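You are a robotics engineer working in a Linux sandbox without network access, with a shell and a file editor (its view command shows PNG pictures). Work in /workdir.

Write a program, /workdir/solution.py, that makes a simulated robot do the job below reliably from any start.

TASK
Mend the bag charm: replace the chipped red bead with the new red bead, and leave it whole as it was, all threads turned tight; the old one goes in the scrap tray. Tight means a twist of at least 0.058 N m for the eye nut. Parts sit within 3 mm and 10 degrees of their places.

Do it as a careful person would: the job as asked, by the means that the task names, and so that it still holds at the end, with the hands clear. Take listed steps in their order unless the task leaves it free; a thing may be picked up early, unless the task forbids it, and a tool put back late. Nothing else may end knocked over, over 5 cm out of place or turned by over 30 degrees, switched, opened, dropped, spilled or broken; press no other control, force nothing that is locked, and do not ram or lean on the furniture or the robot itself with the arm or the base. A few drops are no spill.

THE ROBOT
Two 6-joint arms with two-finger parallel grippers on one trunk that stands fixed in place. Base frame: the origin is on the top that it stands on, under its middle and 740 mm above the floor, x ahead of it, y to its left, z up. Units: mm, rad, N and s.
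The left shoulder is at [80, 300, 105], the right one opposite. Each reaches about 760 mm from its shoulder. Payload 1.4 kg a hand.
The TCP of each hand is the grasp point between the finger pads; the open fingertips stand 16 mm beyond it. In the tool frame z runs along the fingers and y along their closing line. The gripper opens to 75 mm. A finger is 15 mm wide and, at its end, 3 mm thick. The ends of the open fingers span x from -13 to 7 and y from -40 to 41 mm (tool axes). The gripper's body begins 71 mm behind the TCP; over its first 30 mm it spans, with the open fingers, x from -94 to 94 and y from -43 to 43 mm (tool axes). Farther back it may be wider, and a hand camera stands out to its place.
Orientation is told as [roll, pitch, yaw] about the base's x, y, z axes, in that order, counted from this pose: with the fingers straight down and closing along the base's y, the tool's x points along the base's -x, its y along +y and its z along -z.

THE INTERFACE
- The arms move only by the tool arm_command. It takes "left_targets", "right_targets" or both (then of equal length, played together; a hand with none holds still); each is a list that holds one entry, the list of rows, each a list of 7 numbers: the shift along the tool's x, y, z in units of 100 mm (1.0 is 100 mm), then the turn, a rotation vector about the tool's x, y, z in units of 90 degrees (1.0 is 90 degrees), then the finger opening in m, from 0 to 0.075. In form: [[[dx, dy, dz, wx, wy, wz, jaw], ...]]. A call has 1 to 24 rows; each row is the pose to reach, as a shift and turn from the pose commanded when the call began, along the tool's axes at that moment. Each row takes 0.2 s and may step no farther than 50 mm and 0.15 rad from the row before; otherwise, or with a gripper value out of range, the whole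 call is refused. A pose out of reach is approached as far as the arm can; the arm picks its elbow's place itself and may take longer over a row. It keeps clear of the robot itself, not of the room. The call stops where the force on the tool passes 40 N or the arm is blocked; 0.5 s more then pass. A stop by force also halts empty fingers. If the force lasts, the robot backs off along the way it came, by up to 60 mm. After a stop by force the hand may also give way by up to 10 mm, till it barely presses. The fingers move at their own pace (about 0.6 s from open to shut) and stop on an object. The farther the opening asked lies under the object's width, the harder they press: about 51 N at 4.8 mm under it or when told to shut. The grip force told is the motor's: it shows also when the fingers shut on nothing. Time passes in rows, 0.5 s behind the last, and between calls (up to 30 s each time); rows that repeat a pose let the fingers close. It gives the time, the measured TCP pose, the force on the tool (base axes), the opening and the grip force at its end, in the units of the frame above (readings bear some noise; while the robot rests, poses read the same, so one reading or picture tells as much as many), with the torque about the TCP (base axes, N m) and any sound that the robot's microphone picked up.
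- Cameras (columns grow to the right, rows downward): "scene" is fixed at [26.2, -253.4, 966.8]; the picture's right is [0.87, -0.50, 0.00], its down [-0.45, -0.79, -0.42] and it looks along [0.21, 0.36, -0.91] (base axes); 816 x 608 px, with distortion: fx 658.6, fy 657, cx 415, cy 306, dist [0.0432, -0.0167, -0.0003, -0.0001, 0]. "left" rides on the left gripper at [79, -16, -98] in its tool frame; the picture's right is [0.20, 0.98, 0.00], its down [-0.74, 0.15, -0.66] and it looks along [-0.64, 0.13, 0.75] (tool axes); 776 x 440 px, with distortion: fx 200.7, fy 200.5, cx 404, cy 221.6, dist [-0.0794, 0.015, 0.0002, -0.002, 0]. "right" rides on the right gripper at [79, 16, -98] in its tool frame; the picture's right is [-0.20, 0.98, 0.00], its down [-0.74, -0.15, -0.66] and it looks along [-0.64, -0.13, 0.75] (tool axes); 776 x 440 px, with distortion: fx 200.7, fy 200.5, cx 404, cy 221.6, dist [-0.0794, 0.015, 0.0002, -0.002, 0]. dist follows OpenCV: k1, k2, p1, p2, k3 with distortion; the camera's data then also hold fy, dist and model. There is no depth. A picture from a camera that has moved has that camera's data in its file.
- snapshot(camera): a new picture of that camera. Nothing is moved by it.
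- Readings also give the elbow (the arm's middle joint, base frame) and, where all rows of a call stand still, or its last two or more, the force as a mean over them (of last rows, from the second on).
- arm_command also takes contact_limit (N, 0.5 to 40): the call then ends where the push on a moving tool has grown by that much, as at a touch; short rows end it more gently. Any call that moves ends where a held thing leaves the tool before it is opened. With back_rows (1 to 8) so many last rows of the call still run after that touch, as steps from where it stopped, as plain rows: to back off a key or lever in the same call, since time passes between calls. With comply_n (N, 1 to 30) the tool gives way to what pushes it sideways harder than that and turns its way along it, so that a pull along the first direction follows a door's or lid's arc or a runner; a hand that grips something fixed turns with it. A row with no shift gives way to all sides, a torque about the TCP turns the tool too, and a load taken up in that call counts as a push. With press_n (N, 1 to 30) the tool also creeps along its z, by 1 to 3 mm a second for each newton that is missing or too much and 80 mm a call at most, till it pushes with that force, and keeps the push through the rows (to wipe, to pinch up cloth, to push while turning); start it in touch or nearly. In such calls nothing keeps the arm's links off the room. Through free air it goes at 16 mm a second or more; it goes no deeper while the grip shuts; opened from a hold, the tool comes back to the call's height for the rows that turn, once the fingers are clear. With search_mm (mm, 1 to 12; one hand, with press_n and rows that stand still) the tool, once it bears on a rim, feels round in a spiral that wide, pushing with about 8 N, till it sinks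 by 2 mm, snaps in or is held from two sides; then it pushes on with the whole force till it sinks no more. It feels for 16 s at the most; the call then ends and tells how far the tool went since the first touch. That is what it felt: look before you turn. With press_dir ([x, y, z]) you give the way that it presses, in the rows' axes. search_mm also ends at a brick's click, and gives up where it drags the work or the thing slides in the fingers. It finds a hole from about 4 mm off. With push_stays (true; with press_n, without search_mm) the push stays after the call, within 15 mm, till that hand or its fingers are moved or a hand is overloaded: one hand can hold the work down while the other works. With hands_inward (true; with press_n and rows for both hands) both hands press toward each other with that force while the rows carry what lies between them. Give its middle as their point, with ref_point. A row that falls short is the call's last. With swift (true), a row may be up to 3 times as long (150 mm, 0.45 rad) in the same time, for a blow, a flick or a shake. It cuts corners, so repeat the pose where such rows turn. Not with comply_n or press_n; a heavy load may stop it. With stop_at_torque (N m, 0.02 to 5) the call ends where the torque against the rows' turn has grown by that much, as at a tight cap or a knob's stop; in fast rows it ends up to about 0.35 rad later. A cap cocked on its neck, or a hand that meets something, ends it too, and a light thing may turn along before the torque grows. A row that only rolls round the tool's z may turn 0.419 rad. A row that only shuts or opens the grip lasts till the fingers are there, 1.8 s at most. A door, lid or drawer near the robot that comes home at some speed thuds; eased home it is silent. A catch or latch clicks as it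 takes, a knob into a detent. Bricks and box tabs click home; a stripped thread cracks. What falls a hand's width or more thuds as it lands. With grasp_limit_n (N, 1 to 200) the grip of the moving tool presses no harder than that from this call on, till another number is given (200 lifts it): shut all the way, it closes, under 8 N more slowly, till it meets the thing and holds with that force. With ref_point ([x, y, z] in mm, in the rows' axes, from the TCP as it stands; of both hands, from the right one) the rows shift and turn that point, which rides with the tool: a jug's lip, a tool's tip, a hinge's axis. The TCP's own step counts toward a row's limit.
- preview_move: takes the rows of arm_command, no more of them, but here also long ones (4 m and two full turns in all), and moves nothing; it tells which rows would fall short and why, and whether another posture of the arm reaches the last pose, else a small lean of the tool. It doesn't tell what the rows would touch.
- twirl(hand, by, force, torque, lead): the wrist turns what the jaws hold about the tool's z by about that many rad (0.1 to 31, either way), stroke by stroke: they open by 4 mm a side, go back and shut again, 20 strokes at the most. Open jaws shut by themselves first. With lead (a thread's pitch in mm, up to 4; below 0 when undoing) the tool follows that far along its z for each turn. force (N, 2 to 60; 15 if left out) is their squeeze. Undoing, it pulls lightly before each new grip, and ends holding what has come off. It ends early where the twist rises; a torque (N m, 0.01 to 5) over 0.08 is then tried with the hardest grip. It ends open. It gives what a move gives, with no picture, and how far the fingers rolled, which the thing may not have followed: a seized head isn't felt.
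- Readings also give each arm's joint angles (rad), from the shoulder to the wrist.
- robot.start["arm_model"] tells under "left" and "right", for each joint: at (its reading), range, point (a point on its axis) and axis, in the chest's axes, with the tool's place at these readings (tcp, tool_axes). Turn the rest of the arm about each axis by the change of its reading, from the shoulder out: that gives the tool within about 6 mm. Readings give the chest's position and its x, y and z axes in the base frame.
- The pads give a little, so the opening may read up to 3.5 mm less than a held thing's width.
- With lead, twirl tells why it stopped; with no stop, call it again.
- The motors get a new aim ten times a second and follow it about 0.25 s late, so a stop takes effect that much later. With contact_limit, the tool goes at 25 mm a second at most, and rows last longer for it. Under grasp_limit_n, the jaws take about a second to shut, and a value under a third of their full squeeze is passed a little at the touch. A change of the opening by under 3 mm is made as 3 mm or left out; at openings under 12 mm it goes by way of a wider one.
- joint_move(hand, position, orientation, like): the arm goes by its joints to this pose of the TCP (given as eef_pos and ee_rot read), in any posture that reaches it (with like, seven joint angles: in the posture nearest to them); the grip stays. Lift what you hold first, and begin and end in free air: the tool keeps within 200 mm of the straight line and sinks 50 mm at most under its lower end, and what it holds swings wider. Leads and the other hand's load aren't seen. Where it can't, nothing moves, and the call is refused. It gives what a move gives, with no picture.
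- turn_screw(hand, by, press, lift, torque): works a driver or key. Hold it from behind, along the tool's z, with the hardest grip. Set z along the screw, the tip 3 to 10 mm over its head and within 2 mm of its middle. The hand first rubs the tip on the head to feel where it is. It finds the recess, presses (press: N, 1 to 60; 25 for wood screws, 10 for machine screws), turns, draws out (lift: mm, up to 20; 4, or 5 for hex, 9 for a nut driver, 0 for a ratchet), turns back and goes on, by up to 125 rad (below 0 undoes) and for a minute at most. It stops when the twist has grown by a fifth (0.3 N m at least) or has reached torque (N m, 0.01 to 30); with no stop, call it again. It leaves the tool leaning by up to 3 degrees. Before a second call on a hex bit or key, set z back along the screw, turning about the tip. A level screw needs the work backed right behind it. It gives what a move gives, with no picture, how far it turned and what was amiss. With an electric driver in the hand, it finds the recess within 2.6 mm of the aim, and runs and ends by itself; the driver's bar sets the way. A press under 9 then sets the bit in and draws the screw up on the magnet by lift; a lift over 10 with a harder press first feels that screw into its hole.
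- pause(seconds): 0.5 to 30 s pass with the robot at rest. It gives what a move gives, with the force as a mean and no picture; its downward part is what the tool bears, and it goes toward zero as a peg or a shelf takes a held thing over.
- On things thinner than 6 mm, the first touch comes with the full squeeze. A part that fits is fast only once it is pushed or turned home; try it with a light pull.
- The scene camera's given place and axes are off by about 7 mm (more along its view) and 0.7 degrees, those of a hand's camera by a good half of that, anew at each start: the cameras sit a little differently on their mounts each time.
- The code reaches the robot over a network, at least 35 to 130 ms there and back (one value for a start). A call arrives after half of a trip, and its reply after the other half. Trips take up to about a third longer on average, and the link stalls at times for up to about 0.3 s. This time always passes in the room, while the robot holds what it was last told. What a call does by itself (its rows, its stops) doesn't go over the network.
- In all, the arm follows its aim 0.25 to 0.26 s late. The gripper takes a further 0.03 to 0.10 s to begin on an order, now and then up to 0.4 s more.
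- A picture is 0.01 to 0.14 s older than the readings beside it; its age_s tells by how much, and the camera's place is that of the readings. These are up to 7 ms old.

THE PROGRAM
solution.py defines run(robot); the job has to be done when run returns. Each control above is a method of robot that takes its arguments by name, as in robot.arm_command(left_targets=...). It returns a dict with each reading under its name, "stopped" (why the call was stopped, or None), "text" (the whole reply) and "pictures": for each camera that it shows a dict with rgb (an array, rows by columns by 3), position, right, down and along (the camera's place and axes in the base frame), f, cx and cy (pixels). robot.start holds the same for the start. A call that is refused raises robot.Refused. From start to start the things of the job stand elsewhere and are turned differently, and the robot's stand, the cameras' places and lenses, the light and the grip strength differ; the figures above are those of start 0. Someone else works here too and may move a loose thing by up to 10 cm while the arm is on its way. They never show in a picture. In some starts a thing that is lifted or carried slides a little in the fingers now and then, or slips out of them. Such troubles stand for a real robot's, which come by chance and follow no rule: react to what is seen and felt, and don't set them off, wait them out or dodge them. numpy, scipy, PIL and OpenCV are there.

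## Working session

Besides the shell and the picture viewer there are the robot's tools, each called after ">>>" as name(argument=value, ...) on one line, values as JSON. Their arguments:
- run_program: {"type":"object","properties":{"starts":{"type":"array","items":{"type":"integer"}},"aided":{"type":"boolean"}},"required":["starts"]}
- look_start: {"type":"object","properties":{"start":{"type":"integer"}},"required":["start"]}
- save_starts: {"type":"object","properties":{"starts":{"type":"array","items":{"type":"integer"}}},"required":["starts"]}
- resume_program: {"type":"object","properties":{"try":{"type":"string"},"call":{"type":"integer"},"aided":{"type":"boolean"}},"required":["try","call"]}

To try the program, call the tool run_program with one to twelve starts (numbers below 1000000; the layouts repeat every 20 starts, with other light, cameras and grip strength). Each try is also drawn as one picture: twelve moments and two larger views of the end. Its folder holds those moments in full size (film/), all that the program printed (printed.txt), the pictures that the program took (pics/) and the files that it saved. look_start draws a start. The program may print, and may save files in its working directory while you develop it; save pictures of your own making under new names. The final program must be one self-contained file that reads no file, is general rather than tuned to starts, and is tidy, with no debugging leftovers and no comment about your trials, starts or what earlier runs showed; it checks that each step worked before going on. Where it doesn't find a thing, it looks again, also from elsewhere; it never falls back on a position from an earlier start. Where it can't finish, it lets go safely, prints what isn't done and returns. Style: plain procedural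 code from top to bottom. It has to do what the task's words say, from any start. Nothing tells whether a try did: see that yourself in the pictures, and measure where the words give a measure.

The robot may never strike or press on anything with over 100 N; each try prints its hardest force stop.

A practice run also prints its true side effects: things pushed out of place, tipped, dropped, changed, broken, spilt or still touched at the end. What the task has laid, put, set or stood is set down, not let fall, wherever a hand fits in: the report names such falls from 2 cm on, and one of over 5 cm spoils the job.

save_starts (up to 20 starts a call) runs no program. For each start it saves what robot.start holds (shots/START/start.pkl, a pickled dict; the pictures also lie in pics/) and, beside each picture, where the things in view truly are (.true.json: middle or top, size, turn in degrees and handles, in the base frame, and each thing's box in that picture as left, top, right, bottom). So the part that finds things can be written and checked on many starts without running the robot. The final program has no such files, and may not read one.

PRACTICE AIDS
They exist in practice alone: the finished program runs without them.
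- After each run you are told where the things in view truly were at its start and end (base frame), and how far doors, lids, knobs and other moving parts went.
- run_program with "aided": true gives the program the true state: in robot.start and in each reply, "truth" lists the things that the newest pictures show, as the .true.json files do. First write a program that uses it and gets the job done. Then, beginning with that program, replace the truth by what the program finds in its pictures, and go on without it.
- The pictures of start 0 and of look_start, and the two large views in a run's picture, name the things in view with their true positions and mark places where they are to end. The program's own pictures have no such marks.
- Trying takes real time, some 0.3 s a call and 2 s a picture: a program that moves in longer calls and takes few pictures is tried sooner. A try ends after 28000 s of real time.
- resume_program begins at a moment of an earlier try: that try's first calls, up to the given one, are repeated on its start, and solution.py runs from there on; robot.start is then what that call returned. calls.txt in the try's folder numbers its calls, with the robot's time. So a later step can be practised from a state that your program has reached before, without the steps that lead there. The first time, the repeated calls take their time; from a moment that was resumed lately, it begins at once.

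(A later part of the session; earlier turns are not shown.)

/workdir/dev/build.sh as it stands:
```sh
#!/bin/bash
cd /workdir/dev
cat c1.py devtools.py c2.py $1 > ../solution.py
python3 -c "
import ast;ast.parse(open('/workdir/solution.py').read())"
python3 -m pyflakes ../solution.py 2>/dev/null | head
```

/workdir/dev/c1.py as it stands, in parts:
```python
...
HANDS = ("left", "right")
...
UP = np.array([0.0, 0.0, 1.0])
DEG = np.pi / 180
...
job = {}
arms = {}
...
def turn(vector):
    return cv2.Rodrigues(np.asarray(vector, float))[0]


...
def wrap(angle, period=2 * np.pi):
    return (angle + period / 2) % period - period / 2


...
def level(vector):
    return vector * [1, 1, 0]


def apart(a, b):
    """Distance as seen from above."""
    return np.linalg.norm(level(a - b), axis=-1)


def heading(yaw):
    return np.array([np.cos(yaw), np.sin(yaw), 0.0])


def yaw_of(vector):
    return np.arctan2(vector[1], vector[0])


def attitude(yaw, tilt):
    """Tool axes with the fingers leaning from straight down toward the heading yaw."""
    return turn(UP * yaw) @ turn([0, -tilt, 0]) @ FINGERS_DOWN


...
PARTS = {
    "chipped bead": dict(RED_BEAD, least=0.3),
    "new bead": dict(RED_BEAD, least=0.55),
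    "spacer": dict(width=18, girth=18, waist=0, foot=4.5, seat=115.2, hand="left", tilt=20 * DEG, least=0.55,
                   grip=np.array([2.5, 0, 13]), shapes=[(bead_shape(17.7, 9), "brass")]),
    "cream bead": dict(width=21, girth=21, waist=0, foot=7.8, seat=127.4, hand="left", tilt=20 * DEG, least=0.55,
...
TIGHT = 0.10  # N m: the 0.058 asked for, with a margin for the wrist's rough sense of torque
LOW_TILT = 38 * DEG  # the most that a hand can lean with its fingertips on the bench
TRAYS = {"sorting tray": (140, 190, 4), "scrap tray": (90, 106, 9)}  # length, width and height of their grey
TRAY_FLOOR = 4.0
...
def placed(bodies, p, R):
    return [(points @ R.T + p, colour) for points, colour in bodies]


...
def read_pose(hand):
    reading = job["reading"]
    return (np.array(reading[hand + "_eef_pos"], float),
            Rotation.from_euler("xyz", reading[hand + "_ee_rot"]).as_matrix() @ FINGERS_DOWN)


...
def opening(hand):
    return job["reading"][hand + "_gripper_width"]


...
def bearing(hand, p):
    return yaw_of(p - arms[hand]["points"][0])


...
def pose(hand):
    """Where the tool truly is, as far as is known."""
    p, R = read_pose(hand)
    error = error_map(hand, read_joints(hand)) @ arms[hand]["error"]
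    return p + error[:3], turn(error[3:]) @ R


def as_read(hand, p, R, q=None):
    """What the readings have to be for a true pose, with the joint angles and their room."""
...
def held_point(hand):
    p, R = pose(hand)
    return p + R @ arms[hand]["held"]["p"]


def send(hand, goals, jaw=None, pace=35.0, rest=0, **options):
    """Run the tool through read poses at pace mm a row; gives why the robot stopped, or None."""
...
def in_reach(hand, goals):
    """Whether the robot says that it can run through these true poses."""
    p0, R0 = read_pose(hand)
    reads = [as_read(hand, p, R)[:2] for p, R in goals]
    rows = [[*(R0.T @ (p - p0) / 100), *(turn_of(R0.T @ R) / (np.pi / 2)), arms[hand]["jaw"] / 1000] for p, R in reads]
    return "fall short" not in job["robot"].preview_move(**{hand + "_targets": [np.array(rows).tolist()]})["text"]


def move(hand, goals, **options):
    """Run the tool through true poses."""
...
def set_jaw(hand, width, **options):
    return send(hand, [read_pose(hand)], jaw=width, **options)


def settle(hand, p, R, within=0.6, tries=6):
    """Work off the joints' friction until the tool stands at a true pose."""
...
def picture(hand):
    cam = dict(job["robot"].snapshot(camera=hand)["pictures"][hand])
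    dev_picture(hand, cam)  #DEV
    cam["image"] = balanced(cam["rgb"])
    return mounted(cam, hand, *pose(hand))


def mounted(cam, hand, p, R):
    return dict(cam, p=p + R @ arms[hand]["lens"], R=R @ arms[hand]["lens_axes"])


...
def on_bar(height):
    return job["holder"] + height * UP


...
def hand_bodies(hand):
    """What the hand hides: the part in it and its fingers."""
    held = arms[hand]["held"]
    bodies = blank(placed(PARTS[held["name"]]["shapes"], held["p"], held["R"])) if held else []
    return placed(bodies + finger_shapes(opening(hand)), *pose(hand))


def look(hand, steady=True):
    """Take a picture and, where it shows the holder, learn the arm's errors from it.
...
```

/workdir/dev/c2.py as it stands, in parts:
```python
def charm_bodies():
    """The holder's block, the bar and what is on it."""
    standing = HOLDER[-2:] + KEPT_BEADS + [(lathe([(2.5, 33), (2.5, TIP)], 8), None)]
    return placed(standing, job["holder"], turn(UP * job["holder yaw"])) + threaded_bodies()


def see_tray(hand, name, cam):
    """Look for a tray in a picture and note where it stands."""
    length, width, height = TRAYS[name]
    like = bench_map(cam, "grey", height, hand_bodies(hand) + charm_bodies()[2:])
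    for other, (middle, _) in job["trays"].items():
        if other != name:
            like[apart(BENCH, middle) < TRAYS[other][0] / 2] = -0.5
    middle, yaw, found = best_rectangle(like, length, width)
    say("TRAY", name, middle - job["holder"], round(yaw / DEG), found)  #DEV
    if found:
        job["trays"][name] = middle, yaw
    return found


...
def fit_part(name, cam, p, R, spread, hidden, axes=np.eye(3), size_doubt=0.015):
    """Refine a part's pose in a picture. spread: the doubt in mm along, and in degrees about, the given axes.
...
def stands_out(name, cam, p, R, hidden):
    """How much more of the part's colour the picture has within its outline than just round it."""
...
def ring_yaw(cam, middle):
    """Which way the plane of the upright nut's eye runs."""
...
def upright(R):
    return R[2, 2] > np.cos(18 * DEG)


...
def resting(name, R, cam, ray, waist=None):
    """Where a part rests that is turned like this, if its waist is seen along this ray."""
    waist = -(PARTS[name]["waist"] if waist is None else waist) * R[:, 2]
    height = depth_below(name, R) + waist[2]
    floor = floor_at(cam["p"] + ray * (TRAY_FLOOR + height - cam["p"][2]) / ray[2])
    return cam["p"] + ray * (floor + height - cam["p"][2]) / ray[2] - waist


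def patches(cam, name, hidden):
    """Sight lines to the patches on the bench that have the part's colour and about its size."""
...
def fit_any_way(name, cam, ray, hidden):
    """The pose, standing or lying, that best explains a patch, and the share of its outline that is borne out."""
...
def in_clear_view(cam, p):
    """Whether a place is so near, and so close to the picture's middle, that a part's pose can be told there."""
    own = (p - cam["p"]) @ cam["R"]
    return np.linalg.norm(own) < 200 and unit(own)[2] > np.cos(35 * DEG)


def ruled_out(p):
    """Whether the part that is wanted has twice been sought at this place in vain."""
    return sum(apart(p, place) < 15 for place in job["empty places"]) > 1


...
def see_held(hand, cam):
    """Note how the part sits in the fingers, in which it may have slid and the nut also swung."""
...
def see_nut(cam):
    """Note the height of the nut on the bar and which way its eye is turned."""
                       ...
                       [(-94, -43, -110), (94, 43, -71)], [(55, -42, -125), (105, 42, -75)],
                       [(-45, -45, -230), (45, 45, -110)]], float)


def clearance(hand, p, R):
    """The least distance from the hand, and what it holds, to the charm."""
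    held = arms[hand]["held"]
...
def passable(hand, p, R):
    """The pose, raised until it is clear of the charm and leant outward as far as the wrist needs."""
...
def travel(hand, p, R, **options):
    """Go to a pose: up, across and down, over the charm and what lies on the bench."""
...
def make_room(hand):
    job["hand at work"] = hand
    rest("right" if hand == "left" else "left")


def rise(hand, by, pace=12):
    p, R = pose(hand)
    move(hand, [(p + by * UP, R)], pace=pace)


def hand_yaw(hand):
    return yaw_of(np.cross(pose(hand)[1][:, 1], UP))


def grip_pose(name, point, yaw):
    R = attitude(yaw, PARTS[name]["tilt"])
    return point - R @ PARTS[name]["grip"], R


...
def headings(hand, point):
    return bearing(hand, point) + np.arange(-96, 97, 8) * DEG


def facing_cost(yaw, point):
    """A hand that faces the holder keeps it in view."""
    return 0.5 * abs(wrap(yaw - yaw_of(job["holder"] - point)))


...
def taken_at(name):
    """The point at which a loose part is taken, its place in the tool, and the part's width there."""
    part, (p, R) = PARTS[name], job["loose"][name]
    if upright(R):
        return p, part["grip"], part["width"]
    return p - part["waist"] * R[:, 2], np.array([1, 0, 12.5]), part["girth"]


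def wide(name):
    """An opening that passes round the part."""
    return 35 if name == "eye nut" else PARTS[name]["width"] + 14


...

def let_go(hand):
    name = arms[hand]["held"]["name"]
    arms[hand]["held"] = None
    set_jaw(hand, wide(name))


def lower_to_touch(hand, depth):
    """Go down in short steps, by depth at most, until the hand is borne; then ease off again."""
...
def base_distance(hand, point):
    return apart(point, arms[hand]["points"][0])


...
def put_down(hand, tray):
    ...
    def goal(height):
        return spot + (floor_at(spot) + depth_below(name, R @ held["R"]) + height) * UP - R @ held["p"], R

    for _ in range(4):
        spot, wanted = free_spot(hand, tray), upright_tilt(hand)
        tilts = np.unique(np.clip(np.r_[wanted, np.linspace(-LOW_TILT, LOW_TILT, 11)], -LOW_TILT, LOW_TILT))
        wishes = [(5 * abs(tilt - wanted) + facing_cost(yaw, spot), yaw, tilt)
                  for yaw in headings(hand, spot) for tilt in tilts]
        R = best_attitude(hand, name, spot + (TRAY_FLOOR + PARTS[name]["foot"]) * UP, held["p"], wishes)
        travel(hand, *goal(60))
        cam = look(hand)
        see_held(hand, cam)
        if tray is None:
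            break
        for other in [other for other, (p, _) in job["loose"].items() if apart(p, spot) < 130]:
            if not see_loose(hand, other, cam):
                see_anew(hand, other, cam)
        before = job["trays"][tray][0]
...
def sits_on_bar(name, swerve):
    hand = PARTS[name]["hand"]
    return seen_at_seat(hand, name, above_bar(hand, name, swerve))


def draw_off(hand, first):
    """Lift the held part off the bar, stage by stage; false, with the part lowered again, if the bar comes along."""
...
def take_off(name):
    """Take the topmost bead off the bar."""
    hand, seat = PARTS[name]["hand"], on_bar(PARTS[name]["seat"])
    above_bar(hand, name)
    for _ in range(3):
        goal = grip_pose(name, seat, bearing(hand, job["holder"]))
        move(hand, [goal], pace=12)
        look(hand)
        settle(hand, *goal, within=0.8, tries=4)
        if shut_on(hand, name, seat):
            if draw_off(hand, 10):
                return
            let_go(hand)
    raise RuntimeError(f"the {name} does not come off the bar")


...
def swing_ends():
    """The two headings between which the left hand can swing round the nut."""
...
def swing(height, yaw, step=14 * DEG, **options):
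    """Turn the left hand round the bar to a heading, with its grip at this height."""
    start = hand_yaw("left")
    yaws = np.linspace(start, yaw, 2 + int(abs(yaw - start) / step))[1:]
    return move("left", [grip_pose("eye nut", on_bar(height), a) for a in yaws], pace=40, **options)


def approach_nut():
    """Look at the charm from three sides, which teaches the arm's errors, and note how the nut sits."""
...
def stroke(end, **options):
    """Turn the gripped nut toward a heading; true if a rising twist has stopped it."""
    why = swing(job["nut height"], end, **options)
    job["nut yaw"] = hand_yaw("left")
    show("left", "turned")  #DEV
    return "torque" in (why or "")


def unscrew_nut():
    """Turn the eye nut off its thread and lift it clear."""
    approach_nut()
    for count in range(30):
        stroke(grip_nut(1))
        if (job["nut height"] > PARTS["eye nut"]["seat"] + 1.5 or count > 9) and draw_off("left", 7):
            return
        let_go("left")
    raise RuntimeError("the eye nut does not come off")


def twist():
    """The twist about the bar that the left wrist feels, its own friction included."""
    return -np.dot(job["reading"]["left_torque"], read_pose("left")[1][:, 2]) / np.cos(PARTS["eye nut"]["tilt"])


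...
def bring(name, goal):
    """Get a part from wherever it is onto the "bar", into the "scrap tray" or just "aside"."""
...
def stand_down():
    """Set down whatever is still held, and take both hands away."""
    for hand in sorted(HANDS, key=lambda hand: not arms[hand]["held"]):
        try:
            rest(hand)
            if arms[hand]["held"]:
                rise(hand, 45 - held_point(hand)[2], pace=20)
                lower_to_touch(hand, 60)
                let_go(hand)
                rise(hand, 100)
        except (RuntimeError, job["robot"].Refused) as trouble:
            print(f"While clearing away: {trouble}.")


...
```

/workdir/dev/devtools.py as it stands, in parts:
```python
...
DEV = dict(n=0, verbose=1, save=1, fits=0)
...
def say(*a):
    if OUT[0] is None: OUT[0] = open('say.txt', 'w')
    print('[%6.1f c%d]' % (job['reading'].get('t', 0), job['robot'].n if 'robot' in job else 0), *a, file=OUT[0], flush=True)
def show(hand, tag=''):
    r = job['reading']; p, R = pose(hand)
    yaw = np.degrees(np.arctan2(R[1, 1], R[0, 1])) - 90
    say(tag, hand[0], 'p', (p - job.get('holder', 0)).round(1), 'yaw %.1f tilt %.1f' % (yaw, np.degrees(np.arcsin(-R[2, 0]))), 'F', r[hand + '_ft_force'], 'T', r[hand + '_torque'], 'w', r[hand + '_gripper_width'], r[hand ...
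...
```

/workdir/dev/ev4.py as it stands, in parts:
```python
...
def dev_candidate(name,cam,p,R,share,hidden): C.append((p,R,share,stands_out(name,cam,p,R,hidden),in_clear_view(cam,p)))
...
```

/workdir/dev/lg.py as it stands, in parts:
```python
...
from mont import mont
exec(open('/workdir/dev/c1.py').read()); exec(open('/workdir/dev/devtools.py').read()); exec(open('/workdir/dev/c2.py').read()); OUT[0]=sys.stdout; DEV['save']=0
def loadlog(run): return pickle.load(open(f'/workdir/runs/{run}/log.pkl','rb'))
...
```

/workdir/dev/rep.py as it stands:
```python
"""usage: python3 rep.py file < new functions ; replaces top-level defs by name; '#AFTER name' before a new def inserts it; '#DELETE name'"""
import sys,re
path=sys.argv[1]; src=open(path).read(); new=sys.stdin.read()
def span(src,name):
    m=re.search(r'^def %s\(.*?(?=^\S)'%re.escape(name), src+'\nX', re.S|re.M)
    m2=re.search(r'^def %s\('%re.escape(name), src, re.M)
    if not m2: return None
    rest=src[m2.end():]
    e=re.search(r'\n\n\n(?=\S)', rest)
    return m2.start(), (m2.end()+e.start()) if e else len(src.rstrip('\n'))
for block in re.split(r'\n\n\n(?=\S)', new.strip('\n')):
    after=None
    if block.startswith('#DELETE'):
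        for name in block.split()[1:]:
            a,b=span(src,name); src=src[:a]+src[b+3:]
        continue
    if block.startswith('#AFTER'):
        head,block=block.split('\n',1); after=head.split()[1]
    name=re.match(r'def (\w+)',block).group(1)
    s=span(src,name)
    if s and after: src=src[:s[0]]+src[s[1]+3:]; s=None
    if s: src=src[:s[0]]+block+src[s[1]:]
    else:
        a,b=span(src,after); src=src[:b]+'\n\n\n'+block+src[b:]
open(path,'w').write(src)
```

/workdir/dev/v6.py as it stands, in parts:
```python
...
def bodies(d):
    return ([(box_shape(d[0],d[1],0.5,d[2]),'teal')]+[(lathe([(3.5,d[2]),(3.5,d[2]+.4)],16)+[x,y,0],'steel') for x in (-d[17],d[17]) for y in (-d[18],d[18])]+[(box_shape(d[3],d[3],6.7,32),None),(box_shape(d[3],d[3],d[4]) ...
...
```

View /tmp/m.png

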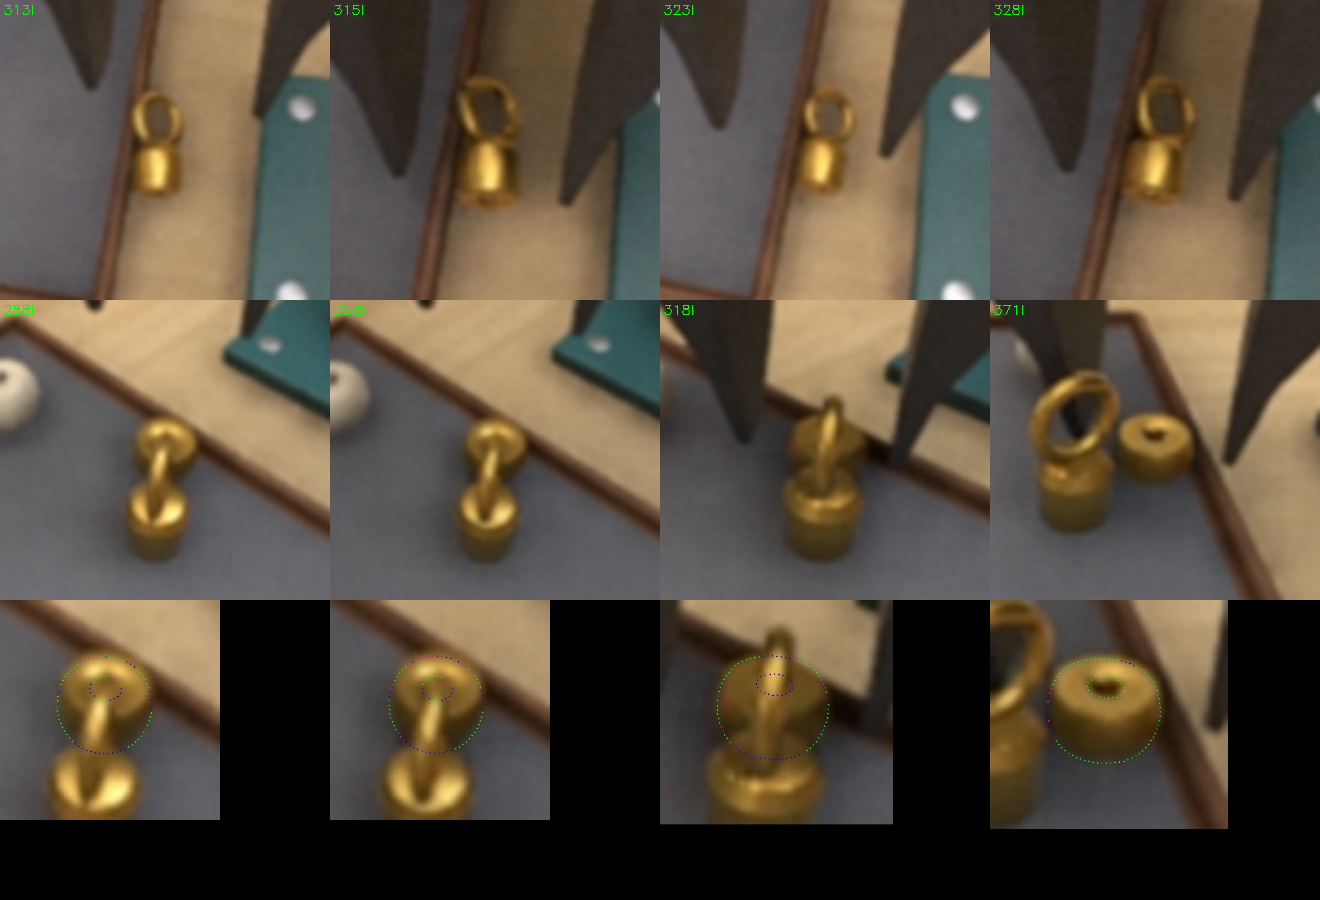

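```bash
cd /workdir/dev; python3 - <<'EOF'
s=open('c1.py').read()
s=s.replace('''TRAYS = {"sorting tray": (140, 190, 4), "scrap tray": (90, 106, 9)}  # length, width and height of their grey''',
'''# Length, width and height of each tray's grey, and the height of its rim.
TRAYS = {"sorting tray": (140, 190, 4, 9), "scrap tray": (90, 106, 9, 18)}''')
open('c1.py','w').write(s)
s=open('c2.py').read()
s=s.replace("length, width, height = TRAYS[name]","length, width, height, _ = TRAYS[name]")
s=s.replace('''[(-45, -45, -230), (45, 45, -110)]], float)
''','''[(-45, -45, -230), (45, 45, -110)]], float)
# The edge of a finger, from the camera's side round its tip.
FINGER_CORNERS = [(22, 0, -60), (14, 0, -20), (8.3, 0, 4), (6.5, 0, 16), (-4.1, 0, 16), (-17, 0, 4), (-36, 0, -20)]
FINGER_EDGE = np.concatenate([np.linspace(a, b, 8) for a, b in zip(FINGER_CORNERS, FINGER_CORNERS[1:])])
''')
s=s.replace('''        if shut_on(hand, name, seat):
            if draw_off(hand, 10):
                return
            let_go(hand)
''','''        if shut_on(hand, name, seat) and draw_off(hand, 10):
            return
        let_go(hand, name)
''')
s=s.replace('let_go("left")','let_go("left", "eye nut")').replace('let_go(hand)','let_go(hand, name)')
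s=s.replace('''                lower_to_touch(hand, 60)
                let_go(hand, name)''','''                lower_to_touch(hand, 60)
                let_go(hand, arms[hand]["held"]["name"])''')
open('c2.py','w').write(s)
EOF
python3 rep.py c2.py <<'EOF'
#AFTER ruled_out
def loose_bodies(but, scale=1.0):
    """The other parts that rest on the bench or in a tray, each as its middle and its bodies."""
    return [(p, placed(PARTS[name]["shapes"], p, scale * R)) for name, (p, R) in job["loose"].items() if name != but]


#AFTER loose_bodies
def in_front(hand, name, cam, p):
    """What may hide a part at this place: the hand, and the charm and the other parts where they are nearer."""
    things = loose_bodies(name) + [(job["holder"], charm_bodies())]
    return hand_bodies(hand) + [body for middle, bodies in things for body in bodies
                                if apart(middle, cam["p"]) < apart(p, cam["p"])]


def see_anew(hand, name, cam):
    """Note how a part rests if the picture shows it clearly; else give the places at which it seems to be."""
    others = loose_bodies(name, 1.15)
    rays = patches(cam, name, hand_bodies(hand) + charm_bodies() + [body for _, bodies in others for body in bodies])
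    places = [(resting(name, np.eye(3), cam, ray), ray) for ray in rays]
    last = job["last seen"].get(name, job["holder"])
    leads = []
    for place, ray in sorted(places, key=lambda found: apart(found[0], last))[:6]:
        hidden = in_front(hand, name, cam, place)
        p, R, share = fit_any_way(name, cam, ray, hidden)
        say("CAND", name, p - job["holder"], R[:, 2], round(share, 2), round(stands_out(name, cam, p, R, hidden), 2), in_clear_view(cam, p))  #DEV
        dev_candidate(name, cam, p, R, share, hidden)  #DEV
        if (share < PARTS[name]["least"] or stands_out(name, cam, p, R, hidden) < 0.33 or ruled_out(p)
                or any(apart(p, middle) < 0.8 * PARTS[name]["girth"] for middle, _ in others)):
            continue
        if in_clear_view(cam, p):
            job["loose"][name], job["last seen"][name] = (p, R), p
            return []
        leads.append(p)
    return leads


def see_loose(hand, name, cam):
    """Whether a part still rests about where it was; if so, note its pose anew."""
    p, R = job["loose"][name]
    if name == "eye nut" and upright(R):
        R = turn(UP * ring_yaw(cam, p))
    spread = [3, 3, 1.2] + ([1, 1, 15] if upright(R) else [6, 6, 6])
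    p, R, share = fit_part(name, cam, p, R, spread, in_front(hand, name, cam, p))
    say("LOOSE", name, p - job["holder"], R[:, 2], round(share, 2))  #DEV
    if share > PARTS[name]["least"]:
        job["loose"][name], job["last seen"][name] = (p, R), p
    return share > PARTS[name]["least"]


def obstacles(name):
    """Points on what a finger could land on: the holder's plate and block, the trays' rims and the other parts."""
    edge = np.linspace(-0.5, 0.5, 50)
    square = np.concatenate([np.c_[u, v, 1 + 0 * edge] for side in (-0.5, 0.5)
                             for u, v in ((edge, side + 0 * edge), (side + 0 * edge, edge))])
    frames = [(job["holder"], job["holder yaw"], size) for size in ((80, 120, 7.5), (40, 40, 33))]
    for tray, (middle, yaw) in job["trays"].items():
        length, width, _, rim = TRAYS[tray]
        frames += [(middle, yaw, (length + more, width + more, rim)) for more in (-4, 12)]
    points = [middle + (square * size) @ turn(UP * yaw).T for middle, yaw, size in frames]
    return np.concatenate(points + [shape[::3] for _, bodies in loose_bodies(name) for shape, _ in bodies])


#AFTER obstacles
def finger_lift(name, points, p, R):
    """How much higher than p the tool has to stay for its fingers to pass over these points as they shut on a part."""
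    edge, ahead = p + FINGER_EDGE @ R.T, np.cross(R[:, 1], UP)
    aside = abs((points - p) @ R[:, 1])
    points = points[(aside > PARTS[name]["width"] / 2 - 3) & (aside < wide(name) / 2 + 6)]
    over = abs((points @ ahead)[:, None] - edge @ ahead) < 3.5
    return np.max((points[:, 2:] + 1.2 - edge[:, 2]) * over, initial=0)


def best_attitude(hand, name, point, grip, wishes):
    """Of some (cost, yaw, tilt) for work at a point on the bench, the cheapest that is clear and within reach.

    Gives the tool's axes and how far it has to stay above its usual height, or None. Headings that were tried in
    vain count as dearer.
    """
    around = obstacles(name)
    around = around[apart(around, point) < 70]
    ways = []
    for cost, yaw, tilt in wishes:
        R = attitude(yaw, tilt)
        lift = finger_lift(name, around, point - R @ grip, R)
        cost += 0.1 * lift + 3 * (lift > 6) + 0.15 * max(0, 20 - clearance(hand, point - R @ grip, R))
        cost += max(0, abs(yaw - bearing(hand, point)) - 40 * DEG)
        cost += sum(1.5 * max(0, 1 - abs(yaw - tried) / (40 * DEG)) for tried in job["vain headings"])
        ways.append((cost, yaw, R, min(lift, 6)))
    for _, yaw, R, lift in sorted(ways, key=lambda way: way[0]):
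        poses = [(point - R @ grip + z * UP, R) for z in (55, -5)]
        if (all(clearance(hand, *at) > -4 and as_read(hand, *at)[3] > 4 * DEG for at in poses)
                and in_reach(hand, poses)):
            job["heading"] = yaw
            say("ATTITUDE", hand, name, round(yaw / DEG), round(np.arcsin(-R[2, 0]) / DEG), round(lift, 1))  #DEV
            return R, lift
    return None


def plan_grip(hand, name):
    """The best attitude for taking a loose part: for a lying one, such that tilting the hand will stand it up."""
    p, R = job["loose"][name]
    wishes = []
    for yaw in headings(hand, p):
        if upright(R):
            cost = 4 * abs(wrap(yaw - yaw_of(R[:, 0]), np.pi)) if name == "eye nut" else facing_cost(yaw, p)
            wishes += [(cost + 3 * more, yaw, PARTS[name]["tilt"] + more) for more in np.array([0, 10, 19]) * DEG]
            continue
        ahead, aside, up = R[:, 2] @ turn(UP * yaw)
        for tilt in np.linspace(-LOW_TILT, LOW_TILT, 11):
            needed = tilt + np.arctan2(ahead, up)
            left_over = max(0, abs(needed if name == "eye nut" else wrap(needed, np.pi)) - LOW_TILT)
            wishes.append((3 * left_over + 6 * abs(aside) + 0.3 * abs(tilt - 10 * DEG), yaw, tilt))
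    return best_attitude(hand, name, *taken_at(name)[:2], wishes)


def shut_on(hand, name, point, R=np.eye(3), width=None):
    """Shut the fingers on a part that has this pose; true if they hold it."""
    width = width or PARTS[name]["width"]
    set_jaw(hand, 0)
    if opening(hand) > width + 2:
        show(hand, "slow shut")  #DEV
        send(hand, [read_pose(hand)], rest=2)
    show(hand, "shut " + name)  #DEV
    if not max(1.3, width - (7 if name == "chipped bead" else 4.2)) < opening(hand) < width + 2:
        return False
    p, axes = pose(hand)
    if name == "eye nut" and upright(R):
        R = turn(UP * hand_yaw(hand))
    if name != "eye nut" and R[:, 2] @ axes[:, 2] > 0:
        R = R * [1, -1, -1]
    arms[hand]["held"] = dict(name=name, p=axes.T @ (point - p) * [1, 0, 1], R=axes.T @ R, width=opening(hand),
                              straight=upright(R))
    return True


def let_go(hand, name):
    arms[hand]["held"] = None
    set_jaw(hand, wide(name))


#DELETE hand_for


#AFTER base_distance
def hands_for(name, point):
    """Both hands: first the part's own if that reaches the point well, else the nearer one."""
    return sorted(HANDS, key=lambda hand: base_distance(hand, point) * (
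        hand != PARTS[name]["hand"] or base_distance(hand, point) > 520))


def look_down_on(name, point, swerve=0.0, close=False):
    """Look at a place on the bench; if closely, from a side on which the charm lets a hand come down.

    Gives the hand and its picture.
    """
    ways = [(hand, bearing(hand, point) + swerve + more * DEG, tilt * DEG) for hand in hands_for(name, point)
            for tilt in (14, 34) for more in (0, 25, -25, 50, -50, 75, -75)]
    for hand, yaw, tilt in ways + ways[:1]:
        p, R = passable(hand, level(point) - 15 * heading(yaw) + (65 if close else 130) * UP, attitude(yaw, tilt))
        if as_read(hand, p, R)[3] > 0 and (not close or in_clear_view(mounted({}, hand, p, R), level(point))):
            break
    make_room(hand)
    travel(hand, p, R, jaw=60)
    return hand, look(hand)


def search(name):
    """Find a part whose place isn't known: on the bar, or on the bench view by view, with a close look at each lead."""
    swerve = (0, 30, -30)[job["setbacks"] % 3] * DEG
    hand = job["hand at work"]
    leads = see_anew(hand, name, look(hand))
    last = job["last seen"].get(name, job["holder"])
    if name in job["last seen"] and name not in job["loose"]:
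        if apart(last, job["holder"]) > 30:
            leads.append(last)
        elif not leads and sits_on_bar(name, swerve):
            job["threaded"].append(name)
            return
    spots = [np.array([x, y, 0.0]) for x in (130, 270, 410) for y in range(-540, 541, 180)]
    spots = sorted(spots, key=lambda spot: apart(spot, last))
    while (leads or spots) and name not in job["loose"]:
        close = bool(leads)
        spot = (leads or spots).pop(0)
        distance = base_distance(hands_for(name, spot)[0], spot)
        if close and ruled_out(spot) or not (120 if close else 190) < distance < 560:
            continue
        again = any(apart(spot, place) < 15 for place in job["empty places"])
        hand, cam = look_down_on(name, spot, swerve + again * 35 * DEG, close)
        leads += see_anew(hand, name, cam)
        if close and name not in job["loose"]:
            job["empty places"].append(spot)
    if name not in job["loose"]:
        job["empty places"] = []
        raise RuntimeError(f"the {name} is nowhere to be seen")


def pick_up(name):
    """Go for a part that rests on the bench or in a tray, and take it if it is still there."""
    for hand in hands_for(name, job["loose"][name][0]):
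        make_room(hand)
        plan = plan_grip(hand, name)
        if plan:
            break
    else:
        del job["loose"][name]
        raise RuntimeError(f"neither hand can get at the {name}")
    R, lift = plan

    def goal(height):
        point, grip, _ = taken_at(name)
        return point - R @ grip + (lift + height) * UP, R

    travel(hand, *goal(50), jaw=wide(name))
    seen = see_loose(hand, name, look(hand))
    if seen:
        move(hand, [goal(40), goal(4)], pace=14, rest=1)
        if see_loose(hand, name, picture(hand)):
            settle(hand, *goal(0), within=0.9, tries=3)
            if not shut_on(hand, name, *job["loose"][name], taken_at(name)[2]):
                let_go(hand, name)
        rise(hand, 45)
    place, _ = job["loose"].pop(name)
    if not arms[hand]["held"]:
        job["empty places"] += [place] * seen
        job["vain headings"].append(job["heading"])
        raise RuntimeError(f"the {name} " + ("could not be picked up" if seen else "is no longer where it was seen"))
    if name == "new bead":
        job.setdefault("bead's stand", level(place))
    see_held(hand, picture(hand))


def grip_nut(sense):
    """Take the eye flat, as far back as can be for a stroke in this sense (1 undoes, -1 tightens).

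    An eye that lags behind the fingers is turned on by them as they shut. Gives the heading at the stroke's end, or
    None if the eye stands fast against that twist.
    """
    start, end = swing_ends()[::sense]
    lag = np.pi - abs(end - start) + 12 * DEG
    for _ in range(5):
        yaw = start + sense * max((sense * (job["nut yaw"] - start) + lag) % np.pi - lag, 0)
        swing(job["nut height"], yaw, step=25 * DEG, jaw=wide("eye nut"))
        expected = job["nut yaw"]
        see_nut(look("left"))
        if abs(wrap(job["nut yaw"] - expected, np.pi)) > 20 * DEG:
            continue
        settle("left", *grip_pose("eye nut", on_bar(job["nut height"]), yaw), within=1.2, tries=3)
        if shut_on("left", "eye nut", on_bar(job["nut height"])):
            return end
        if -sense * twist() > 2.5 * TIGHT:
            return None
        let_go("left", "eye nut")
    raise RuntimeError("the eye nut cannot be gripped")


def unscrew_nut():
    """Turn the eye nut off its thread and lift it clear."""
    approach_nut()
    for count in range(30):
        end = grip_nut(1)
        if end is None:
            let_go("left", "eye nut")
            grip_nut(-1)
        else:
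            stroke(end)
        loose = job["nut height"] > PARTS["eye nut"]["seat"] + 1.5 or count > 9
        if loose and arms["left"]["held"] and draw_off("left", 7):
            return
        let_go("left", "eye nut")
    raise RuntimeError("the eye nut does not come off")


def tighten_nut():
    """Run the eye nut down its thread, stroke by stroke, until it takes the twist asked for."""
    if arms["left"]["held"]:
        job["nut height"], end = held_point("left")[2], swing_ends()[0]
    else:
        approach_nut()
        end = grip_nut(-1)
    friction = [0.03]
    for _ in range(36):
        if end is None:
            break
        before = hand_yaw("left")
        stopped = stroke(end, stop_at_torque=TIGHT)
        if not stopped:
            friction.append(twist())
        elif before - hand_yaw("left") < 15 * DEG:
            stroke(hand_yaw("left") - 8 * DEG)
            if twist() - np.median(friction) > 0.8 * TIGHT:
                break
        if not stopped or hand_yaw("left") - end < 20 * DEG:
            let_go("left", "eye nut")
            end = grip_nut(-1)
    else:
        raise RuntimeError("the eye nut does not come tight")
    felt = twist() - np.median(friction)
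    let_go("left", "eye nut")
    if see_nut(look("left")) and job["nut height"] > PARTS["eye nut"]["seat"] + 1.8:
        unscrew_nut()
        raise RuntimeError("the eye nut jammed above its seat")
    print(f"The eye nut is down on its seat and took a twist of {felt:.2f} N m.")


def check_scrap():
    """Look once more whether the chipped bead lies in the scrap tray, and fetch it back if not."""
    hand, cam = look_down_on("chipped bead", job["loose"]["chipped bead"][0])
    see_tray(hand, "scrap tray", cam)
    if not see_loose(hand, "chipped bead", cam):
        del job["loose"]["chipped bead"]
    bring("chipped bead", "scrap tray")
EOF
python3 - <<'EOF'
s=open('/workdir/dev/c2.py').read()
s=s.replace('''        R = best_attitude(hand, name, spot + (TRAY_FLOOR + PARTS[name]["foot"]) * UP, held["p"], wishes)
''','''        plan = best_attitude(hand, name, spot + (TRAY_FLOOR + PARTS[name]["foot"]) * UP, held["p"], wishes)
        if not plan:
            raise RuntimeError(f"the {hand} hand cannot reach a place for the {name}")
        R = plan[0]
''')
open('/workdir/dev/c2.py','w').write(s)
EOF
grep -n "let_go\|hand_for\|look_down_on" c2.py; bash build.sh x_slip.py; grep -h "NUT z" ../runs/02[24]_*/say.txt | wc -l; for r in ../runs/02[245]_*; do grep "NUT z" $r/say.txt | tail -1 | awk '{printf "%s ", $(NF-4)}'; done
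```

```text
488:def let_go(hand, name):
544:def look_down_on(name, point, swerve=0.0, close=False):
581:        hand, cam = look_down_on(name, spot, swerve + again * 35 * DEG, close)
613:                let_go(hand, name)
684:    let_go(hand, name)
744:        let_go(hand, name)
791:    let_go(hand, name)
849:        let_go("left", "eye nut")
867:            let_go("left", "eye nut")
874:        let_go("left", "eye nut")
903:            let_go("left", "eye nut")
908:    let_go("left", "eye nut")
940:            let_go(hand, name)
994:                let_go(hand, arms[hand]["held"]["name"])
1002:    hand, cam = look_down_on("chipped bead", job["loose"]["chipped bead"][0])
430
158.25 157.46 157.49 157.87 157.94 158.52 157.77 157.89 157.93 157.85 157.43 158.05 157.79 157.49 157.76 157.58 157.51 161.14 159.21 157.64 160.10 157.52 
```

```bash
cd /workdir/dev; sed -i 's/elif not leads and sits_on_bar(name, swerve)/elif sits_on_bar(name, swerve)/' c2.py; bash build.sh x_slip.py
```

```text
(no output)
```

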